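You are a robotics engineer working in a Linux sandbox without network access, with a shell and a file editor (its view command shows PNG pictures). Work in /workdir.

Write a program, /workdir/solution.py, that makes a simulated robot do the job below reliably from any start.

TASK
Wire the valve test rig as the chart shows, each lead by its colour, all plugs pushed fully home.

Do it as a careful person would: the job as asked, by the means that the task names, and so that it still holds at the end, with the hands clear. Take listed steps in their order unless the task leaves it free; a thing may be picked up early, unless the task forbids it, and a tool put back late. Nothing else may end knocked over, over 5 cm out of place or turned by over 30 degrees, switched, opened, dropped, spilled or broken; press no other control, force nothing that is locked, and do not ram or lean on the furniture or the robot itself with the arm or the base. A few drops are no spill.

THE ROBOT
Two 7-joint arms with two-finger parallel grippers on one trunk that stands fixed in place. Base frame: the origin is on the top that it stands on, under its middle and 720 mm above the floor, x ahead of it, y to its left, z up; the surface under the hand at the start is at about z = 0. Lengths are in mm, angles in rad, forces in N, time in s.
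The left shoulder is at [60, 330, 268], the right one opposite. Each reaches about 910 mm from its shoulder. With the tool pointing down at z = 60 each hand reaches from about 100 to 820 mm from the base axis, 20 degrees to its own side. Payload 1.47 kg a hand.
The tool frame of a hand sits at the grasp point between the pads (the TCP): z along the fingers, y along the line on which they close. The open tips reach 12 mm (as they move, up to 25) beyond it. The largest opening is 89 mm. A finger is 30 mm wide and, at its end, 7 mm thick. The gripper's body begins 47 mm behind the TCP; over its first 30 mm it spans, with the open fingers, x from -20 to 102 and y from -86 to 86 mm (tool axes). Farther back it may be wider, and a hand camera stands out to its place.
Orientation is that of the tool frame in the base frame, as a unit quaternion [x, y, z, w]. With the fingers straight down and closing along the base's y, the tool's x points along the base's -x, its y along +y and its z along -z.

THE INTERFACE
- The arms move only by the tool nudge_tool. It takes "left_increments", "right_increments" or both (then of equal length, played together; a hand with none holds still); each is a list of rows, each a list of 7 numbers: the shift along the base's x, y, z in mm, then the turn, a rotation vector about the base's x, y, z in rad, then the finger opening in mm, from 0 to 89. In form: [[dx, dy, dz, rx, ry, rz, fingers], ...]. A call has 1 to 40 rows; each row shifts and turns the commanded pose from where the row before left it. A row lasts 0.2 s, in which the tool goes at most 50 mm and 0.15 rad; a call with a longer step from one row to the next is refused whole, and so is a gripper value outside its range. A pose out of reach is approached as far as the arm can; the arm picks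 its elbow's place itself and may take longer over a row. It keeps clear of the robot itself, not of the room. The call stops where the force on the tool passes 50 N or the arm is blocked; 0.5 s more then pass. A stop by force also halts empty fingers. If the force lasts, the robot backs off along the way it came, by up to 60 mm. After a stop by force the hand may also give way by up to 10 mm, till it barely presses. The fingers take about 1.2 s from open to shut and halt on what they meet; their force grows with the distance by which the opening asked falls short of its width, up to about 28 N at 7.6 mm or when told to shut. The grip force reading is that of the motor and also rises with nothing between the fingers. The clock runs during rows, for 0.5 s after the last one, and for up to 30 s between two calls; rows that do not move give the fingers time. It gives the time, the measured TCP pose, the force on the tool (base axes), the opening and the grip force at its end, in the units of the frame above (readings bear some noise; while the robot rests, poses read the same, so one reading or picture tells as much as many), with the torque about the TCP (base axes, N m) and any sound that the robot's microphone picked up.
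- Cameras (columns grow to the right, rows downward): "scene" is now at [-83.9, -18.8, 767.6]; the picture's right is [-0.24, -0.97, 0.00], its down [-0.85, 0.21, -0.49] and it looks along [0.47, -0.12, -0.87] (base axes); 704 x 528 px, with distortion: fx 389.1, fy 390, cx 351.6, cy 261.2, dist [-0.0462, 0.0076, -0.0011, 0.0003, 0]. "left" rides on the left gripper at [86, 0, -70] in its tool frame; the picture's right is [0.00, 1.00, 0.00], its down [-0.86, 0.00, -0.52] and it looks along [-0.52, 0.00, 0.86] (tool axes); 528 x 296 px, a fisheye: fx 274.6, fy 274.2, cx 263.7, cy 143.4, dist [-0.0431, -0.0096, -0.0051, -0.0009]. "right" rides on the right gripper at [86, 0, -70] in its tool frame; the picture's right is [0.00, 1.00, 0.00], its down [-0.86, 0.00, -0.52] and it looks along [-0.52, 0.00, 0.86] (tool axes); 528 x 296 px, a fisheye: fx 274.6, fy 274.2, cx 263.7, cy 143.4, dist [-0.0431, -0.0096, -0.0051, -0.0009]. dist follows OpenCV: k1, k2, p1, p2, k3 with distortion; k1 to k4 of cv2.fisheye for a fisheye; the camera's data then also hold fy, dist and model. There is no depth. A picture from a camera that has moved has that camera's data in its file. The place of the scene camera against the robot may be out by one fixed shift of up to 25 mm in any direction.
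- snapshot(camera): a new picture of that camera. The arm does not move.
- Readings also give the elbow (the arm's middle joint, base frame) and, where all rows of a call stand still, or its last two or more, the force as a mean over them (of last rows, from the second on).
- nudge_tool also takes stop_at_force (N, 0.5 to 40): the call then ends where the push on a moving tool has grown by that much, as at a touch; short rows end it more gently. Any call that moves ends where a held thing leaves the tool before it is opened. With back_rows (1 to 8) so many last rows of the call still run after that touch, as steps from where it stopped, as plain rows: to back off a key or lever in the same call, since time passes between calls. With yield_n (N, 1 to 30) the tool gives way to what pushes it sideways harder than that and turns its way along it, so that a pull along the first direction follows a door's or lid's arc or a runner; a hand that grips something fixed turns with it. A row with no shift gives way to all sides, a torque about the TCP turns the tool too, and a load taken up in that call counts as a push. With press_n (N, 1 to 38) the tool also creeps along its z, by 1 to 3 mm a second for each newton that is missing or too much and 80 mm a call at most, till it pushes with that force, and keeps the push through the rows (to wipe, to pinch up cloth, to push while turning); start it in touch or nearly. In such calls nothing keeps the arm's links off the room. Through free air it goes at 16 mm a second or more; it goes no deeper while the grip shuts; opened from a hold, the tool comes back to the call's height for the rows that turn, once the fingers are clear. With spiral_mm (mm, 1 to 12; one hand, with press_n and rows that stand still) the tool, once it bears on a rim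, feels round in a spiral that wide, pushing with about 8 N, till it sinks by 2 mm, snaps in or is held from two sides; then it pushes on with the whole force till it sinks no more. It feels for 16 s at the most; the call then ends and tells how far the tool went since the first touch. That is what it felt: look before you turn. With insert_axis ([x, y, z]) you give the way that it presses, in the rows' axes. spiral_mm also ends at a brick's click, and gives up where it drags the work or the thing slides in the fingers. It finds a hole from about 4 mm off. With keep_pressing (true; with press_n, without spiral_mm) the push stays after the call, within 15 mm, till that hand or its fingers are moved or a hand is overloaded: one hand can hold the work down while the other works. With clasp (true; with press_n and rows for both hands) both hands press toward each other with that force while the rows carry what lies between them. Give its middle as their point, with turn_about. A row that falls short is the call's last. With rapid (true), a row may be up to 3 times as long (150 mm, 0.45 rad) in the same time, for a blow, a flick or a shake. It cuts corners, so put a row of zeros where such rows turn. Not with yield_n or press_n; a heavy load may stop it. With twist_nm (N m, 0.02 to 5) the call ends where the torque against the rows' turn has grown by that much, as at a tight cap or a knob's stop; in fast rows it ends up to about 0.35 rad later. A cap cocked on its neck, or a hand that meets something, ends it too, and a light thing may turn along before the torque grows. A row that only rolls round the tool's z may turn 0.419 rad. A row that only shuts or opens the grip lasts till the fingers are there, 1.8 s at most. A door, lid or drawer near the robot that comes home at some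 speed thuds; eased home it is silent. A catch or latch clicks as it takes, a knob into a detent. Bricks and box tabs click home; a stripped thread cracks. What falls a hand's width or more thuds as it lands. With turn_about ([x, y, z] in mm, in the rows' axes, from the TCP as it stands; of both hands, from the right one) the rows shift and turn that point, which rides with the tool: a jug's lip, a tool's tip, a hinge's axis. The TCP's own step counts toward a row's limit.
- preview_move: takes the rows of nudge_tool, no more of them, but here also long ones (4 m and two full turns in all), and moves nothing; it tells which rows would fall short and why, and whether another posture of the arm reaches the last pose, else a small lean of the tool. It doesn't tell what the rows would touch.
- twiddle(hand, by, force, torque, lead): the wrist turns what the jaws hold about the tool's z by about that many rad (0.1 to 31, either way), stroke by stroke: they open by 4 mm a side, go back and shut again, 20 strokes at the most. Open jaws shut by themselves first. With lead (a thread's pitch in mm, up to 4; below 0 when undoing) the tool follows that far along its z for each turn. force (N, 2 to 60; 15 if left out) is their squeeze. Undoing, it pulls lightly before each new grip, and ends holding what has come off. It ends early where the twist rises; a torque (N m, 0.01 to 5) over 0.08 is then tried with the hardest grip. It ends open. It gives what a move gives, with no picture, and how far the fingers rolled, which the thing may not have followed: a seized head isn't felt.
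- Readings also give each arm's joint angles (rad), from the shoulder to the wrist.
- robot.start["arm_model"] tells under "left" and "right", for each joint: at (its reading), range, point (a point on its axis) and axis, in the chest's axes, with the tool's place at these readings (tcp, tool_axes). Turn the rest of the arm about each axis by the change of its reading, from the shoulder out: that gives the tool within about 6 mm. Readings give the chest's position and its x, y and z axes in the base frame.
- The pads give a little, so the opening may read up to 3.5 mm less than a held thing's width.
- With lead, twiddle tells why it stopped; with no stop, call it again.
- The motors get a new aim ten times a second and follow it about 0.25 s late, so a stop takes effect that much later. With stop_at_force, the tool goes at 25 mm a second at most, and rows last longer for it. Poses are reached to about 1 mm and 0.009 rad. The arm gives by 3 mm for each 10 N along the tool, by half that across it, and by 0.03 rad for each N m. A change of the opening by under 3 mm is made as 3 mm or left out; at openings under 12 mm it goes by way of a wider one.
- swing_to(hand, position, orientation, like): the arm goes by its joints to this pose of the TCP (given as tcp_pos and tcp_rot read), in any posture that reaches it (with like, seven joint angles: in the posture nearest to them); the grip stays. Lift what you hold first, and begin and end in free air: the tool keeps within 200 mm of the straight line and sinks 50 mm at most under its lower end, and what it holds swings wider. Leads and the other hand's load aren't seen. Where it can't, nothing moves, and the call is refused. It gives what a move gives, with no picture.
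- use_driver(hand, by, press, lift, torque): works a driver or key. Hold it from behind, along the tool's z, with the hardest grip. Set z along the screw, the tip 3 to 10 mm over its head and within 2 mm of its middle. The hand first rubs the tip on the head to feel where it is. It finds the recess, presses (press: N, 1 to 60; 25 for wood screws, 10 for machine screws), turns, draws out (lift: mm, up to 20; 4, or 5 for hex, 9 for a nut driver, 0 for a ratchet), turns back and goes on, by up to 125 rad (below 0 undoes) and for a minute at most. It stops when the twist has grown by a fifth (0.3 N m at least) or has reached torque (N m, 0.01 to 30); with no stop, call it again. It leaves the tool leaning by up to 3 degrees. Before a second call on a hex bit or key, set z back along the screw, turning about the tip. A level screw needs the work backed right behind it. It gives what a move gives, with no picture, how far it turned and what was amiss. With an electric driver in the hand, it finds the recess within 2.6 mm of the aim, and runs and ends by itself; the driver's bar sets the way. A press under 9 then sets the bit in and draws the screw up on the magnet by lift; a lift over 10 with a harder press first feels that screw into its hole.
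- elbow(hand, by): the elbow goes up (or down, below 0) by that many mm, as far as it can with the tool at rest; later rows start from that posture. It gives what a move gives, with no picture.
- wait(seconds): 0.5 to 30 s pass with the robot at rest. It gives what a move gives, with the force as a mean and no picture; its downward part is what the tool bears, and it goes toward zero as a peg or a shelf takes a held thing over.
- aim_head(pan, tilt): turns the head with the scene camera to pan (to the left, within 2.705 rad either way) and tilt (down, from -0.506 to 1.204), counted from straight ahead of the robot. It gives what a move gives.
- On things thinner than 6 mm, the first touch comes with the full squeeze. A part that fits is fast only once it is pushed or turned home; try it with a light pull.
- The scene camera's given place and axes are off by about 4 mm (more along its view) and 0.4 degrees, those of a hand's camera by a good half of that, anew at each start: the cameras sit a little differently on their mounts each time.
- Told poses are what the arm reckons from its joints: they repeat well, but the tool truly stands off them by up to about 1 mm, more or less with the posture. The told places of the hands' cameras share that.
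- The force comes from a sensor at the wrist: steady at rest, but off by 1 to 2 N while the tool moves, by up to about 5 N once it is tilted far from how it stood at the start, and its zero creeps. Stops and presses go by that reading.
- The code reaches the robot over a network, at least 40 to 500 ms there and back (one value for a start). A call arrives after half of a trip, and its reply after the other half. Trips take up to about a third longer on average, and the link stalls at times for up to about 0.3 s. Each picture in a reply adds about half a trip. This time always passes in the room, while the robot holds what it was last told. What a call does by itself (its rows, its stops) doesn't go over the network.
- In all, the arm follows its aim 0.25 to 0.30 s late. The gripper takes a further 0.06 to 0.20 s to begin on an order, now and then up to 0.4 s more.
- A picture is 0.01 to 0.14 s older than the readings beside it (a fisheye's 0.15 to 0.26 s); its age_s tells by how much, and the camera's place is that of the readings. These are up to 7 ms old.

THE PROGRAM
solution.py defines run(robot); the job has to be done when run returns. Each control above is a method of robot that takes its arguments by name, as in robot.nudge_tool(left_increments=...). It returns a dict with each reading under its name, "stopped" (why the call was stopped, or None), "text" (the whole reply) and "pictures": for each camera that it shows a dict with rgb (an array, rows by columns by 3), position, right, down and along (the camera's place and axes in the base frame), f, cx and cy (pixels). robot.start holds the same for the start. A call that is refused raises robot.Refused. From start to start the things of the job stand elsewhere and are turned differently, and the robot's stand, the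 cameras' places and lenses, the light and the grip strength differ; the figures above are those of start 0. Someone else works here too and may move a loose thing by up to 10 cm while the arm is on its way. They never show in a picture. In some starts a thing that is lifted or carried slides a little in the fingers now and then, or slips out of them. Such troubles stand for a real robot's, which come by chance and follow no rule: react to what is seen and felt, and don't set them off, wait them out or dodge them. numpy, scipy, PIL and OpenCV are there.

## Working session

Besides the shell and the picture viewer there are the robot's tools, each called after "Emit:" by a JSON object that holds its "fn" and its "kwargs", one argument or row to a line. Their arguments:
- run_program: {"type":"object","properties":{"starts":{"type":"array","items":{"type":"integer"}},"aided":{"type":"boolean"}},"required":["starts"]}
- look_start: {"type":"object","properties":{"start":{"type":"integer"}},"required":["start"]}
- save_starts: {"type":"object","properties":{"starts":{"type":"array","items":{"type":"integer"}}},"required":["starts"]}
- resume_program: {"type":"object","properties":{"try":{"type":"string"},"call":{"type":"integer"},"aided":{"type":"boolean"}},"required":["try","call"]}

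Start 0 reads:
time: 0.0
left_tcp_pos: [387.2, 57.1, 321.1]
left_tcp_rot: [0.0, 1.0, 0.0, 0.0]
left_force: [0.0, 0.0, 0.0]
left_moment: [0.0, 0.0, 0.0]
left_opening: 88.8
left_grasp_force: 0.0
left_joint angles: [0.567, -0.182, 0.117, 1.967, 0.021, 1.354, -2.464]
left_elbow: [55.0, 325.7, 565.9]
right_tcp_pos: [372.4, -274.6, 342.1]
right_tcp_rot: [0.0, 1.0, 0.0, 0.0]
right_force: [0.0, 0.0, 0.0]
right_moment: [0.0, 0.0, 0.0]
right_opening: 88.8
right_grasp_force: 0.0
right_joint angles: [1.262, -0.815, -0.693, 2.182, -0.485, 1.635, -2.431]
right_elbow: [36.1, -517.1, 498.1]
chest position: [0.0, -0.1, 268.1]
chest axes: [[1.0, 0.0004, 0.0], [-0.0004, 1.0, 0.0], [0.0, 0.0, 1.0]]
head pan, tilt: [-0.243, 1.063]
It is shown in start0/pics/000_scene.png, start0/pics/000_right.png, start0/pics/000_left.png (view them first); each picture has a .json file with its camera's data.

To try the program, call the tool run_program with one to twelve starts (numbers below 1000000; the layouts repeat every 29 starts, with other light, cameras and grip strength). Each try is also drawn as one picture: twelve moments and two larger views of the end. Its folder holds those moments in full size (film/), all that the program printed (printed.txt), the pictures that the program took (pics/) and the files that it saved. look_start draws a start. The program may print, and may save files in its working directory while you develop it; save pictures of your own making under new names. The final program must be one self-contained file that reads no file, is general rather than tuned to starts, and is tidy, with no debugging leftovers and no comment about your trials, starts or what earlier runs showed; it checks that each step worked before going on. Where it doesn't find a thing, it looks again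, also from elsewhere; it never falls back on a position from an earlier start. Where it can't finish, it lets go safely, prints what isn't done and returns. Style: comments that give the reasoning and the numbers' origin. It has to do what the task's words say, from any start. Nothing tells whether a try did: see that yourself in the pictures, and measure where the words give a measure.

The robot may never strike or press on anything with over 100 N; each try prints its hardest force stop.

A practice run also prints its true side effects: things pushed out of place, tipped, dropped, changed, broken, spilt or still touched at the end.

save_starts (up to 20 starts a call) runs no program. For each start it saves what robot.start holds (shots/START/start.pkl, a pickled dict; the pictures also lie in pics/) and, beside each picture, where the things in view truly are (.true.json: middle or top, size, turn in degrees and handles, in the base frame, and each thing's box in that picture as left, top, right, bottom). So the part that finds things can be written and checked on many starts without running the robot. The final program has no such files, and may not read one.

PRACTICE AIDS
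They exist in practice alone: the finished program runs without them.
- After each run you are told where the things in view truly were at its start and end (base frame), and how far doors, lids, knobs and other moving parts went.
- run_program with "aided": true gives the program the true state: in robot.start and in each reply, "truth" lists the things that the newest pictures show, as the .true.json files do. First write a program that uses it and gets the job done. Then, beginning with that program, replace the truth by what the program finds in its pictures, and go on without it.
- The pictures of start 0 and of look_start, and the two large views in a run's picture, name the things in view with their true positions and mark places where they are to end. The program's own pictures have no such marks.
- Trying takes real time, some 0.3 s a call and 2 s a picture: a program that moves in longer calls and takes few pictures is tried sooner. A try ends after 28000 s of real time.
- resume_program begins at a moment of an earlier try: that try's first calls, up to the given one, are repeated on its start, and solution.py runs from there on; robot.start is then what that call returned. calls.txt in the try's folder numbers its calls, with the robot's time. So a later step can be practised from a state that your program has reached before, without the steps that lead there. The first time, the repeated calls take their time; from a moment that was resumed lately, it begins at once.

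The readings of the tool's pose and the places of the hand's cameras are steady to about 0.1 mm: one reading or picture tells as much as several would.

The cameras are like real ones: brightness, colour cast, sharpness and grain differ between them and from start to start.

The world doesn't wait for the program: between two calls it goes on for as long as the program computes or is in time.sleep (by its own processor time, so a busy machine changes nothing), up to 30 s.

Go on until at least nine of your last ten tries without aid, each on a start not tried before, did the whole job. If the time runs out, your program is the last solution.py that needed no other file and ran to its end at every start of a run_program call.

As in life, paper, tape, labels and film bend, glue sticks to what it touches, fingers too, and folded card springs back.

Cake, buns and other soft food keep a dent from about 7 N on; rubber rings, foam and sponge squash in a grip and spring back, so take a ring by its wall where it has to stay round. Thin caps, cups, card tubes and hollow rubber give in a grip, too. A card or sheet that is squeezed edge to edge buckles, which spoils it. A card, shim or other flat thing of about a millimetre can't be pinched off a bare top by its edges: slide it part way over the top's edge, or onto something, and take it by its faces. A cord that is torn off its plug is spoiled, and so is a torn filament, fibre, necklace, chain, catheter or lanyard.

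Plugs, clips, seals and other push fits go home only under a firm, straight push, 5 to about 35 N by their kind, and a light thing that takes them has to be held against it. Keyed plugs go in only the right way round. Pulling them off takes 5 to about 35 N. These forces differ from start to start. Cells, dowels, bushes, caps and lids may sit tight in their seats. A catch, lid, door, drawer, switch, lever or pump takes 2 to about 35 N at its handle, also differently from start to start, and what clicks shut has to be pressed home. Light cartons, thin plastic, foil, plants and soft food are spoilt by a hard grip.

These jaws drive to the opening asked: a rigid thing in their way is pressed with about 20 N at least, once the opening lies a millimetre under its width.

```bash
cd /workdir; ls -laR . | head -50; cat start0/pics/*.json; nproc; free -g; python3 -c "import cv2,scipy,numpy;print(cv2.__version__,scipy.__version__,numpy.__version__)"
```

```text
.:
total 16
drwxr-xr-x  4 agent agent 4096 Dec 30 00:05 .
drwxr-xr-x 22 root  root  4096 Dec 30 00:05 ..
drwxr-xr-x  2 agent agent 4096 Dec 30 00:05 pics
drwxr-xr-x  3 agent agent 4096 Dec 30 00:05 start0

./pics:
total 8
drwxr-xr-x 2 agent agent 4096 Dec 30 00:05 .
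drwxr-xr-x 4 agent agent 4096 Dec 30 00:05 ..

./start0:
total 12
drwxr-xr-x 3 agent agent 4096 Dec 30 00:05 .
drwxr-xr-x 4 agent agent 4096 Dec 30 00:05 ..
drwxr-xr-x 2 agent agent 4096 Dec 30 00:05 pics

./start0/pics:
total 1068
drwxr-xr-x 2 agent agent   4096 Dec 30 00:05 .
drwxr-xr-x 3 agent agent   4096 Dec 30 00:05 ..
-rw-r--r-- 1 agent agent    271 Jan  1  1970 000_left.json
-rw-r--r-- 1 agent agent 247633 Jan  1  1970 000_left.png
-rw-r--r-- 1 agent agent    273 Jan  1  1970 000_right.json
-rw-r--r-- 1 agent agent 248424 Jan  1  1970 000_right.png
-rw-r--r-- 1 agent agent    274 Jan  1  1970 000_scene.json
-rw-r--r-- 1 agent agent 572312 Jan  1  1970 000_scene.png
{"position": [301.9, 56.5, 391.9], "right": [0.0004, 1.0, -0.0012], "down": [0.8558, 0.0002, 0.5172], "along": [0.5172, -0.0013, -0.8558], "f": 274.6, "cx": 263.7, "cy": 143.4, "fy": 274.2, "dist": [-0.0431, -0.0096, -0.0051, -0.0009], "model": "fisheye", "age_s": 0.198}{"position": [286.6, -274.5, 413.9], "right": [0.0003, 1.0, -0.0015], "down": [0.8558, 0.0005, 0.5174], "along": [0.5174, -0.0015, -0.8558], "f": 274.6, "cx": 263.7, "cy": 143.4, "fy": 274.2, "dist": [-0.0431, -0.0096, -0.0051, -0.0009], "model": "fisheye", "age_s": 0.232}{"position": [-83.9, -18.8, 767.6], "right": [-0.2391, -0.971, 0.0], "down": [-0.8483, 0.2088, -0.4866], "along": [0.4725, -0.1163, -0.8736], "f": 389.1, "cx": 351.6, "cy": 261.2, "fy": 390.0, "dist": [-0.0462, 0.0076, -0.0011, 0.0003, 0], "model": "radial", "age_s": 0.047}2
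               total        used        free      shared  buff/cache   available
Mem:               3           0           3           0           0           3
Swap:              0           0           0
4.12.0 1.16.1 2.3.5
```

View /workdir/start0/pics/000_scene.png

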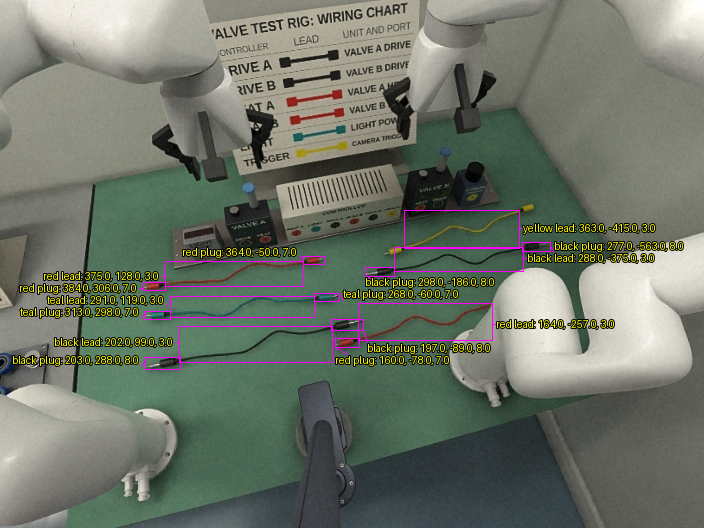

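View /workdir/start0/pics/000_right.png

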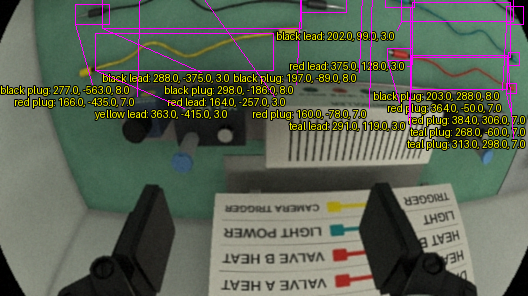

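View /workdir/start0/pics/000_left.png

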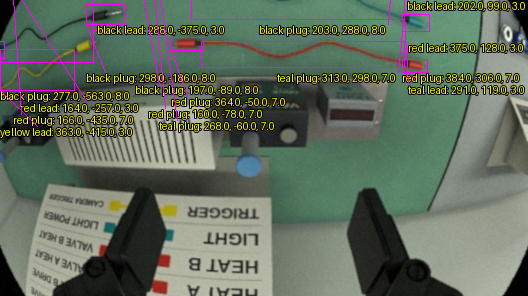

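Emit:
{"fn": "save_starts", "kwargs": {
  "starts": [0,1,2,3,4,5,6,7,8,9,10,11,12,13,14,15,16,17,18,19]
}}

```text
shots/0: start.pkl, pics/000_scene.true.json, pics/000_right.true.json, pics/000_left.true.json
shots/1: start.pkl, pics/000_scene.true.json, pics/000_right.true.json, pics/000_left.true.json
shots/2: start.pkl, pics/000_scene.true.json, pics/000_right.true.json, pics/000_left.true.json
shots/3: start.pkl, pics/000_scene.true.json, pics/000_right.true.json, pics/000_left.true.json
shots/4: start.pkl, pics/000_scene.true.json, pics/000_right.true.json, pics/000_left.true.json
shots/5: start.pkl, pics/000_scene.true.json, pics/000_right.true.json, pics/000_left.true.json
shots/6: start.pkl, pics/000_scene.true.json, pics/000_right.true.json, pics/000_left.true.json
shots/7: start.pkl, pics/000_scene.true.json, pics/000_right.true.json, pics/000_left.true.json
shots/8: start.pkl, pics/000_scene.true.json, pics/000_right.true.json, pics/000_left.true.json
shots/9: start.pkl, pics/000_scene.true.json, pics/000_right.true.json, pics/000_left.true.json
shots/10: start.pkl, pics/000_scene.true.json, pics/000_right.true.json, pics/000_left.true.json
shots/11: start.pkl, pics/000_scene.true.json, pics/000_right.true.json, pics/000_left.true.json
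shots/12: start.pkl, pics/000_scene.true.json, pics/000_right.true.json, pics/000_left.true.json
shots/13: start.pkl, pics/000_scene.true.json, pics/000_right.true.json, pics/000_left.true.json
shots/14: start.pkl, pics/000_scene.true.json, pics/000_right.true.json, pics/000_left.true.json
shots/15: start.pkl, pics/000_scene.true.json, pics/000_right.true.json, pics/000_left.true.json
shots/16: start.pkl, pics/000_scene.true.json, pics/000_right.true.json, pics/000_left.true.json
shots/17: start.pkl, pics/000_scene.true.json, pics/000_right.true.json, pics/000_left.true.json
shots/18: start.pkl, pics/000_scene.true.json, pics/000_right.true.json, pics/000_left.true.json
shots/19: start.pkl, pics/000_scene.true.json, pics/000_right.true.json, pics/000_left.true.json
```

Emit:
{"fn": "look_start", "kwargs": {
  "start": 1
}}

```text
time: 0.0
left_tcp_pos: [430.0, 171.9, 295.5]
left_tcp_rot: [-0.001, 1.0, 0.0, 0.0]
left_force: [0.0, 0.0, 0.0]
left_moment: [0.0, 0.0, 0.0]
left_opening: 88.8
left_grasp_force: 0.0
left_joint angles: [1.442, -0.436, -0.867, 2.103, -0.337, 1.344, -2.438]
left_elbow: [88.1, 426.9, 548.1]
right_tcp_pos: [359.0, -156.5, 355.0]
right_tcp_rot: [-0.001, 1.0, -0.001, 0.0]
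right_force: [0.0, 0.0, 0.0]
right_moment: [0.0, 0.0, 0.0]
right_opening: 88.8
right_grasp_force: 0.1
right_joint angles: [1.122, -0.504, -0.442, 2.096, -0.211, 1.51, -2.4]
right_elbow: [36.8, -430.1, 548.1]
chest position: [-0.2, 0.0, 267.8]
chest axes: [[1.0, 0.0, 0.0], [0.0, 1.0, 0.0], [0.0, 0.0, 1.0]]
head pan, tilt: [-0.096, 1.101]
pictures: runs/002_start1/pics/000_scene.png, runs/002_start1/pics/000_right.png, runs/002_start1/pics/000_left.png
```

Emit:
{"fn": "save_starts", "kwargs": {
  "starts": [20,21,22,23,24,25,26,27,28,29,30,31,32,33,34,35,36,37,38,39]
}}

```text
shots/20: start.pkl, pics/000_scene.true.json, pics/000_right.true.json, pics/000_left.true.json
shots/21: start.pkl, pics/000_scene.true.json, pics/000_right.true.json, pics/000_left.true.json
shots/22: start.pkl, pics/000_scene.true.json, pics/000_right.true.json, pics/000_left.true.json
shots/23: start.pkl, pics/000_scene.true.json, pics/000_right.true.json, pics/000_left.true.json
shots/24: start.pkl, pics/000_scene.true.json, pics/000_right.true.json, pics/000_left.true.json
shots/25: start.pkl, pics/000_scene.true.json, pics/000_right.true.json, pics/000_left.true.json
shots/26: start.pkl, pics/000_scene.true.json, pics/000_right.true.json, pics/000_left.true.json
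shots/27: start.pkl, pics/000_scene.true.json, pics/000_right.true.json, pics/000_left.true.json
shots/28: start.pkl, pics/000_scene.true.json, pics/000_right.true.json, pics/000_left.true.json
shots/29: start.pkl, pics/000_scene.true.json, pics/000_right.true.json, pics/000_left.true.json
shots/30: start.pkl, pics/000_scene.true.json, pics/000_right.true.json, pics/000_left.true.json
shots/31: start.pkl, pics/000_scene.true.json, pics/000_right.true.json, pics/000_left.true.json
shots/32: start.pkl, pics/000_scene.true.json, pics/000_right.true.json, pics/000_left.true.json
shots/33: start.pkl, pics/000_scene.true.json, pics/000_right.true.json, pics/000_left.true.json
shots/34: start.pkl, pics/000_scene.true.json, pics/000_right.true.json, pics/000_left.true.json
shots/35: start.pkl, pics/000_scene.true.json, pics/000_right.true.json, pics/000_left.true.json
shots/36: start.pkl, pics/000_scene.true.json, pics/000_right.true.json, pics/000_left.true.json
shots/37: start.pkl, pics/000_scene.true.json, pics/000_right.true.json, pics/000_left.true.json
shots/38: start.pkl, pics/000_scene.true.json, pics/000_right.true.json, pics/000_left.true.json
shots/39: start.pkl, pics/000_scene.true.json, pics/000_right.true.json, pics/000_left.true.json
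```

```bash
cd /workdir; ls shots/0 shots/0/pics; python3 -c "
import json
for t in json.load(open('shots/0/pics/000_scene.true.json')): print(t)
" ; head -c 1500 shots/0/pics/000_scene.true.json; python3 -c "
import pickle
s=pickle.load(open('shots/0/start.pkl','rb'))
for k,v in s.items():
    if k=='pictures':
        for c,p in v.items(): print(c,{a:(b if a!='rgb' else b.shape) for a,b in p.items()})
    else: print(k,repr(v))
"
```

```text
shots/0:
pics
start.pkl

shots/0/pics:
000_left.json
000_left.png
000_left.true.json
000_right.json
000_right.png
000_right.true.json
000_scene.json
000_scene.png
000_scene.true.json
time_s
things
{"time_s": 0.0, "things": [{"name": "black lead", "centre": [288.0, -375.0, 3.0], "corners": [[279.0, -531.0, 8.0], [279.0, -531.0, 8.0], [296.0, -218.0, 8.0], [296.0, -218.0, 8.0]], "top_z": 8.0, "box": [394, 247, 523, 271]}, {"name": "black plug", "centre": [298.0, -186.0, 8.0], "size": [16.0, 16.0, 68.0], "yaw": 7.0, "tilt": 90, "foot_top_z": [0.0, 16.0], "box": [365, 267, 394, 276]}, {"name": "black plug", "centre": [277.0, -563.0, 8.0], "size": [16.0, 16.0, 68.0], "yaw": 39.0, "tilt": 90, "foot_top_z": [0.0, 16.0], "box": [522, 242, 550, 251]}, {"name": "black lead", "centre": [202.0, 99.0, 3.0], "corners": [[203.0, 256.0, 8.0], [198.0, -57.0, 8.0], [198.0, -57.0, 8.0], [203.0, 256.0, 8.0]], "top_z": 8.0, "box": [179, 326, 332, 362]}, {"name": "black plug", "centre": [197.0, -89.0, 8.0], "size": [16.0, 16.0, 68.0], "yaw": 163.0, "tilt": 90, "foot_top_z": [0.0, 16.0], "box": [331, 319, 363, 330]}, {"name": "black plug", "centre": [203.0, 288.0, 8.0], "size": [16.0, 16.0, 68.0], "yaw": 171.0, "tilt": 90, "foot_top_z": [0.0, 16.0], "box": [145, 357, 180, 369]}, {"name": "red lead", "centre": [375.0, 128.0, 3.0], "corners": [[383.0, 284.0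, 7.0], [365.0, -28.0, 7.0], [365.0, -28.0, 7.0], [383.0, 284.0, 7.0]], "top_z": 7.0, "box": [165, 261, 303, 286]}, {"name": "red plug", "centre": [364.0, -50.0, 7.0], "size": [14.0, 14.0, 48.0], "yaw": 171.0, "tilt": 90, "foot_top_z": [0.0, 14.0], "box": [303, 256, 324, 264]}, {"name": "red plug", "centre": [384.0, 306.0, 7.0], "size": [14.stopped None
text 'time: 0.0\nleft_tcp_pos: [387.2, 57.1, 321.1]\nleft_tcp_rot: [0.0, 1.0, 0.0, 0.0]\nleft_force: [0.0, 0.0, 0.0]\nleft_moment: [0.0, 0.0, 0.0]\nleft_opening: 88.8\nleft_grasp_force: 0.0\nleft_joint angles: [0.567, -0.182, 0.117, 1.967, 0.021, 1.354, -2.464]\nleft_elbow: [55.0, 325.7, 565.9]\nright_tcp_pos: [372.4, -274.6, 342.1]\nright_tcp_rot: [0.0, 1.0, 0.0, 0.0]\nright_force: [0.0, 0.0, 0.0]\nright_moment: [0.0, 0.0, 0.0]\nright_opening: 88.8\nright_grasp_force: 0.0\nright_joint angles: [1.262, -0.815, -0.693, 2.182, -0.485, 1.635, -2.431]\nright_elbow: [36.1, -517.1, 498.1]\nchest position: [0.0, -0.1, 268.1]\nchest axes: [[1.0, 0.0004, 0.0], [-0.0004, 1.0, 0.0], [0.0, 0.0, 1.0]]\nhead pan, tilt: [-0.243, 1.063]'
time 0.0
left_tcp_pos [387.2, 57.1, 321.1]
left_tcp_rot [0.0, 1.0, 0.0, 0.0]
left_force [0.0, 0.0, 0.0]
left_moment [0.0, 0.0, 0.0]
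left_opening 88.8
left_grasp_force 0.0
left_joint angles [0.567, -0.182, 0.117, 1.967, 0.021, 1.354, -2.464]
left_elbow [55.0, 325.7, 565.9]
right_tcp_pos [372.4, -274.6, 342.1]
right_tcp_rot [0.0, 1.0, 0.0, 0.0]
right_force [0.0, 0.0, 0.0]
right_moment [0.0, 0.0, 0.0]
right_opening 88.8
right_grasp_force 0.0
right_joint angles [1.262, -0.815, -0.693, 2.182, -0.485, 1.635, -2.431]
right_elbow [36.1, -517.1, 498.1]
chest position [0.0, -0.1, 268.1]
chest axes [[1.0, 0.0004, 0.0], [-0.0004, 1.0, 0.0], [0.0, 0.0, 1.0]]
head pan, tilt [-0.243, 1.063]
scene {'position': array([-83.9, -18.8, 767.6]), 'right': array([-0.2391, -0.971 ,  0.    ]), 'down': array([-0.8483,  0.2088, -0.4866]), 'along': array([ 0.4725, -0.1163, -0.8736]), 'f': 389.1, 'cx': 351.6, 'cy': 261.2, 'fy': 390.0, 'dist': array([-0.0462,  0.0076, -0.0011,  0.0003,  0.    ]), 'model': 'radial', 'age_s': 0.047, 'rgb': (528, 704, 3)}
right {'position': array([ 286.6, -274.5,  413.9]), 'right': array([ 3.0e-04,  1.0e+00, -1.5e-03]), 'down': array([8.558e-01, 5.000e-04, 5.174e-01]), 'along': array([ 0.5174, -0.0015, -0.8558]), 'f': 274.6, 'cx': 263.7, 'cy': 143.4, 'fy': 274.2, 'dist': array([-0.0431, -0.0096, -0.0051, -0.0009]), 'model': 'fisheye', 'age_s': 0.232, 'rgb': (296, 528, 3)}
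left {'position': array([301.9,  56.5, 391.9]), 'right': array([ 4.0e-04,  1.0e+00, -1.2e-03]), 'down': array([8.558e-01, 2.000e-04, 5.172e-01]), 'along': array([ 0.5172, -0.0013, -0.8558]), 'f': 274.6, 'cx': 263.7, 'cy': 143.4, 'fy': 274.2, 'dist': array([-0.0431, -0.0096, -0.0051, -0.0009]), 'model': 'fisheye', 'age_s': 0.198, 'rgb': (296, 528, 3)}
arm_model {'left': {'at': [0.56706, -0.18151, 0.11624, 1.96699, 0.02164, 1.35507, -2.46493], 'range': [[-3.05433, 3.05433], [-2.02458, 2.05949], [-3.05433, 3.05433], [-0.05236, 3.15905], [-3.05433, 3.05433], [-1.65806, 3.10669], [-3.05433, 3.05433]], 'point': [[60.0, 330.0, 0.0], [60.0, 330.0, 0.0], [15.4, 358.4, 288.2], [55.4, 325.7, 297.6], [328.1, 104.6, 300.0], [328.1, 104.6, 300.0], [387.4, 57.0, 202.9]], 'axis': [[0.0, 0.0, -1.0], [0.5371, 0.8435, 0.0], [0.1523, -0.097, -0.9836], [0.6296, 0.7766, 0.0209], [-0.7616, 0.6117, 0.2142], [0.6262, 0.7797, -0.0001], [0.0002, 0.0, 1.0]], 'slides': [False, False, False, False, False, False, False], 'tcp': [387.3, 57.0, 53.1], 'tool_axes': [[-1.0, -0.0001, 0.0002], [-0.0001, 1.0, 0.0], [-0.0002, 0.0, -1.0]]}, 'right': {'at': [1.26187, -0.81455, -0.6929, 2.18236, -0.4845, 1.6352, -2.43159], 'range': [[-3.05433, 3.05433], [-2.02458, 2.05949], [-3.05433, 3.05433], [-0.05236, 3.15905], [-3.05433, 3.05433], [-1.65806, 3.10669], [-3.05433, 3.05433]], 'point': [[60.0, -330.0, 0.0], [60.0, -330.0, 0.0], [-4.8, -533.0, 201.1], [35.6, -516.8, 230.5], [314.9, -324.2, 320.9], [314.9, -324.2, 320.9], [372.5, -274.7, 223.9]], 'axis': [[0.0, 0.0, 1.0], [-0.9526, 0.3041, 0.0], [-0.2212, -0.693, 0.6862], [-0.5998, 0.6515, 0.4646], [0.7566, 0.6507, 0.0643], [-0.652, 0.7582, -0.0002], [0.0, -0.0002, -1.0]], 'slides': [False, False, False, False, False, False, False], 'tcp': [372.5, -274.7, 74.1], 'tool_axes':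 [[-1.0, -0.0003, 0.0], [-0.0003, 1.0, -0.0002], [0.0, -0.0002, -1.0]]}}
```

View /workdir/runs/002_start1/pics/000_scene.png

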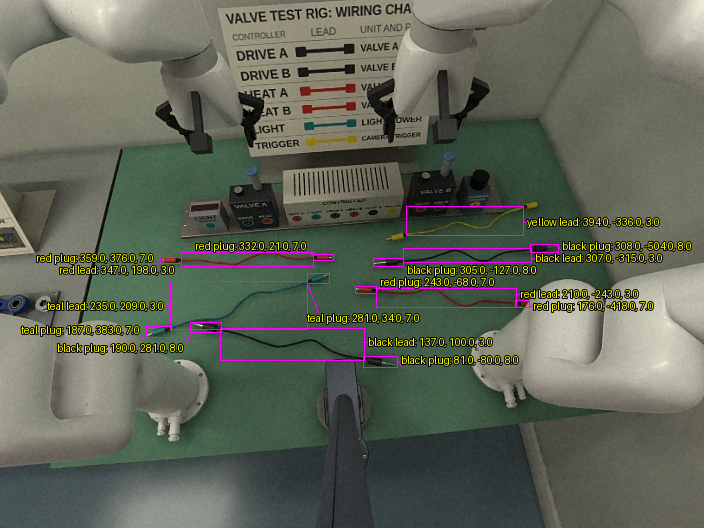

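```bash
cd /workdir; python3 -c "
import json
for s in (0,1):
  for t in json.load(open(f'shots/{s}/pics/000_scene.true.json'))['things']: print(t)
  print()
"
mkdir -p v; python3 -c "
import cv2,numpy as np
for k in range(5):
  ims=[]
  for s in range(k*6,k*6+6):
    im=cv2.imread(f'shots/{s}/pics/000_scene.png')
    cv2.putText(im,str(s),(10,500),0,1,(0,255,255),2)
    ims.append(im)
  cv2.imwrite(f'v/m{k}.png',np.vstack([np.hstack(ims[:3]),np.hstack(ims[3:])]))
im=cv2.imread('shots/1/pics/000_scene.png')
cv2.imwrite('v/z1.png',cv2.resize(im[0:270,160:550],None,fx=4,fy=4,interpolation=cv2.INTER_CUBIC))
"
```

```text
{'name': 'black lead', 'centre': [288.0, -375.0, 3.0], 'corners': [[279.0, -531.0, 8.0], [279.0, -531.0, 8.0], [296.0, -218.0, 8.0], [296.0, -218.0, 8.0]], 'top_z': 8.0, 'box': [394, 247, 523, 271]}
{'name': 'black plug', 'centre': [298.0, -186.0, 8.0], 'size': [16.0, 16.0, 68.0], 'yaw': 7.0, 'tilt': 90, 'foot_top_z': [0.0, 16.0], 'box': [365, 267, 394, 276]}
{'name': 'black plug', 'centre': [277.0, -563.0, 8.0], 'size': [16.0, 16.0, 68.0], 'yaw': 39.0, 'tilt': 90, 'foot_top_z': [0.0, 16.0], 'box': [522, 242, 550, 251]}
{'name': 'black lead', 'centre': [202.0, 99.0, 3.0], 'corners': [[203.0, 256.0, 8.0], [198.0, -57.0, 8.0], [198.0, -57.0, 8.0], [203.0, 256.0, 8.0]], 'top_z': 8.0, 'box': [179, 326, 332, 362]}
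{'name': 'black plug', 'centre': [197.0, -89.0, 8.0], 'size': [16.0, 16.0, 68.0], 'yaw': 163.0, 'tilt': 90, 'foot_top_z': [0.0, 16.0], 'box': [331, 319, 363, 330]}
{'name': 'black plug', 'centre': [203.0, 288.0, 8.0], 'size': [16.0, 16.0, 68.0], 'yaw': 171.0, 'tilt': 90, 'foot_top_z': [0.0, 16.0], 'box': [145, 357, 180, 369]}
{'name': 'red lead', 'centre': [375.0, 128.0, 3.0], 'corners': [[383.0, 284.0, 7.0], [365.0, -28.0, 7.0], [365.0, -28.0, 7.0], [383.0, 284.0, 7.0]], 'top_z': 7.0, 'box': [165, 261, 303, 286]}
{'name': 'red plug', 'centre': [364.0, -50.0, 7.0], 'size': [14.0, 14.0, 48.0], 'yaw': 171.0, 'tilt': 90, 'foot_top_z': [0.0, 14.0], 'box': [303, 256, 324, 264]}
{'name': 'red plug', 'centre': [384.0, 306.0, 7.0], 'size': [14.0, 14.0, 48.0], 'yaw': 162.0, 'tilt': 90, 'foot_top_z': [0.0, 14.0], 'box': [143, 282, 165, 290]}
{'name': 'red lead', 'centre': [164.0, -257.0, 3.0], 'corners': [[165.0, -413.0, 7.0], [165.0, -413.0, 7.0], [160.0, -100.0, 7.0], [160.0, -100.0, 7.0]], 'top_z': 7.0, 'box': [358, 303, 492, 340]}
{'name': 'red plug', 'centre': [160.0, -78.0, 7.0], 'size': [14.0, 14.0, 48.0], 'yaw': 56.0, 'tilt': 90, 'foot_top_z': [0.0, 14.0], 'box': [335, 338, 359, 347]}
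{'name': 'red plug', 'centre': [166.0, -435.0, 7.0], 'size': [14.0, 14.0, 48.0], 'yaw': 41.0, 'tilt': 90, 'foot_top_z': [0.0, 14.0]}
{'name': 'teal lead', 'centre': [291.0, 119.0, 3.0], 'corners': [[271.0, -36.0, 7.0], [271.0, -36.0, 7.0], [310.0, 274.0, 7.0], [310.0, 274.0, 7.0]], 'top_z': 7.0, 'box': [170, 296, 314, 317]}
{'name': 'teal plug', 'centre': [268.0, -60.0, 7.0], 'size': [14.0, 14.0, 52.0], 'yaw': 11.0, 'tilt': 90, 'foot_top_z': [0.0, 14.0], 'box': [314, 293, 339, 301]}
{'name': 'teal plug', 'centre': [313.0, 298.0, 7.0], 'size': [14.0, 14.0, 52.0], 'yaw': 167.0, 'tilt': 90, 'foot_top_z': [0.0, 14.0], 'box': [145, 311, 170, 319]}
{'name': 'yellow lead', 'centre': [363.0, -415.0, 3.0], 'corners': [[346.0, -259.0, 7.0], [379.0, -570.0, 7.0], [379.0, -570.0, 7.0], [346.0, -259.0, 7.0]], 'top_z': 7.0, 'box': [404, 210, 519, 248]}

{'name': 'black lead', 'centre': [307.0, -315.0, 3.0], 'corners': [[308.0, -472.0, 8.0], [308.0, -472.0, 8.0], [305.0, -159.0, 8.0], [305.0, -159.0, 8.0]], 'top_z': 8.0, 'box': [403, 248, 531, 262]}
{'name': 'black plug', 'centre': [305.0, -127.0, 8.0], 'size': [16.0, 16.0, 68.0], 'yaw': 10.0, 'tilt': 90, 'foot_top_z': [0.0, 16.0], 'box': [373, 258, 403, 266]}
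{'name': 'black plug', 'centre': [308.0, -504.0, 8.0], 'size': [16.0, 16.0, 68.0], 'yaw': 43.0, 'tilt': 90, 'foot_top_z': [0.0, 16.0], 'box': [530, 244, 558, 252]}
{'name': 'black lead', 'centre': [137.0, 100.0, 3.0], 'corners': [[90.0, -49.0, 8.0], [90.0, -49.0, 8.0], [181.0, 251.0, 8.0], [181.0, 251.0, 8.0]], 'top_z': 8.0, 'box': [220, 328, 364, 360]}
{'name': 'black plug', 'centre': [81.0, -80.0, 8.0], 'size': [16.0, 16.0, 68.0], 'yaw': 147.0, 'tilt': 90, 'foot_top_z': [0.0, 16.0], 'box': [363, 356, 397, 367]}
{'name': 'black plug', 'centre': [190.0, 281.0, 8.0], 'size': [16.0, 16.0, 68.0], 'yaw': 155.0, 'tilt': 90, 'foot_top_z': [0.0, 16.0], 'box': [190, 322, 221, 332]}
{'name': 'red lead', 'centre': [347.0, 198.0, 3.0], 'corners': [[358.0, 354.0, 7.0], [334.0, 42.0, 7.0], [334.0, 42.0, 7.0], [358.0, 354.0, 7.0]], 'top_z': 7.0, 'box': [181, 252, 313, 266]}
{'name': 'red plug', 'centre': [332.0, 21.0, 7.0], 'size': [14.0, 14.0, 48.0], 'yaw': 170.0, 'tilt': 90, 'foot_top_z': [0.0, 14.0], 'box': [313, 254, 333, 260]}
{'name': 'red plug', 'centre': [359.0, 376.0, 7.0], 'size': [14.0, 14.0, 48.0], 'yaw': 160.0, 'tilt': 90, 'foot_top_z': [0.0, 14.0], 'box': [160, 257, 181, 263]}
{'name': 'red lead', 'centre': [210.0, -243.0, 3.0], 'corners': [[180.0, -397.0, 7.0], [180.0, -397.0, 7.0], [239.0, -90.0, 7.0], [239.0, -90.0, 7.0]], 'top_z': 7.0, 'box': [376, 288, 516, 307]}
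{'name': 'red plug', 'centre': [243.0, -68.0, 7.0], 'size': [14.0, 14.0, 48.0], 'yaw': 44.0, 'tilt': 90, 'foot_top_z': [0.0, 14.0], 'box': [355, 286, 376, 293]}
{'name': 'red plug', 'centre': [176.0, -418.0, 7.0], 'size': [14.0, 14.0, 48.0], 'yaw': 30.0, 'tilt': 90, 'foot_top_z': [0.0, 14.0], 'box': [515, 300, 529, 307]}
{'name': 'teal lead', 'centre': [235.0, 209.0, 3.0], 'corners': [[194.0, 360.0, 7.0], [275.0, 57.0, 7.0], [275.0, 57.0, 7.0], [194.0, 360.0, 7.0]], 'top_z': 7.0, 'box': [170, 281, 307, 329]}
{'name': 'teal plug', 'centre': [281.0, 34.0, 7.0], 'size': [14.0, 14.0, 52.0], 'yaw': 33.0, 'tilt': 90, 'foot_top_z': [0.0, 14.0], 'box': [307, 273, 329, 283]}
{'name': 'teal plug', 'centre': [187.0, 383.0, 7.0], 'size': [14.0, 14.0, 52.0], 'yaw': -170.0, 'tilt': 90, 'foot_top_z': [0.0, 14.0], 'box': [146, 326, 171, 337]}
{'name': 'yellow lead', 'centre': [394.0, -336.0, 3.0], 'corners': [[374.0, -180.0, 7.0], [426.0, -489.0, 7.0], [426.0, -489.0, 7.0], [374.0, -180.0, 7.0]], 'top_z': 7.0, 'box': [406, 206, 523, 235]}
```

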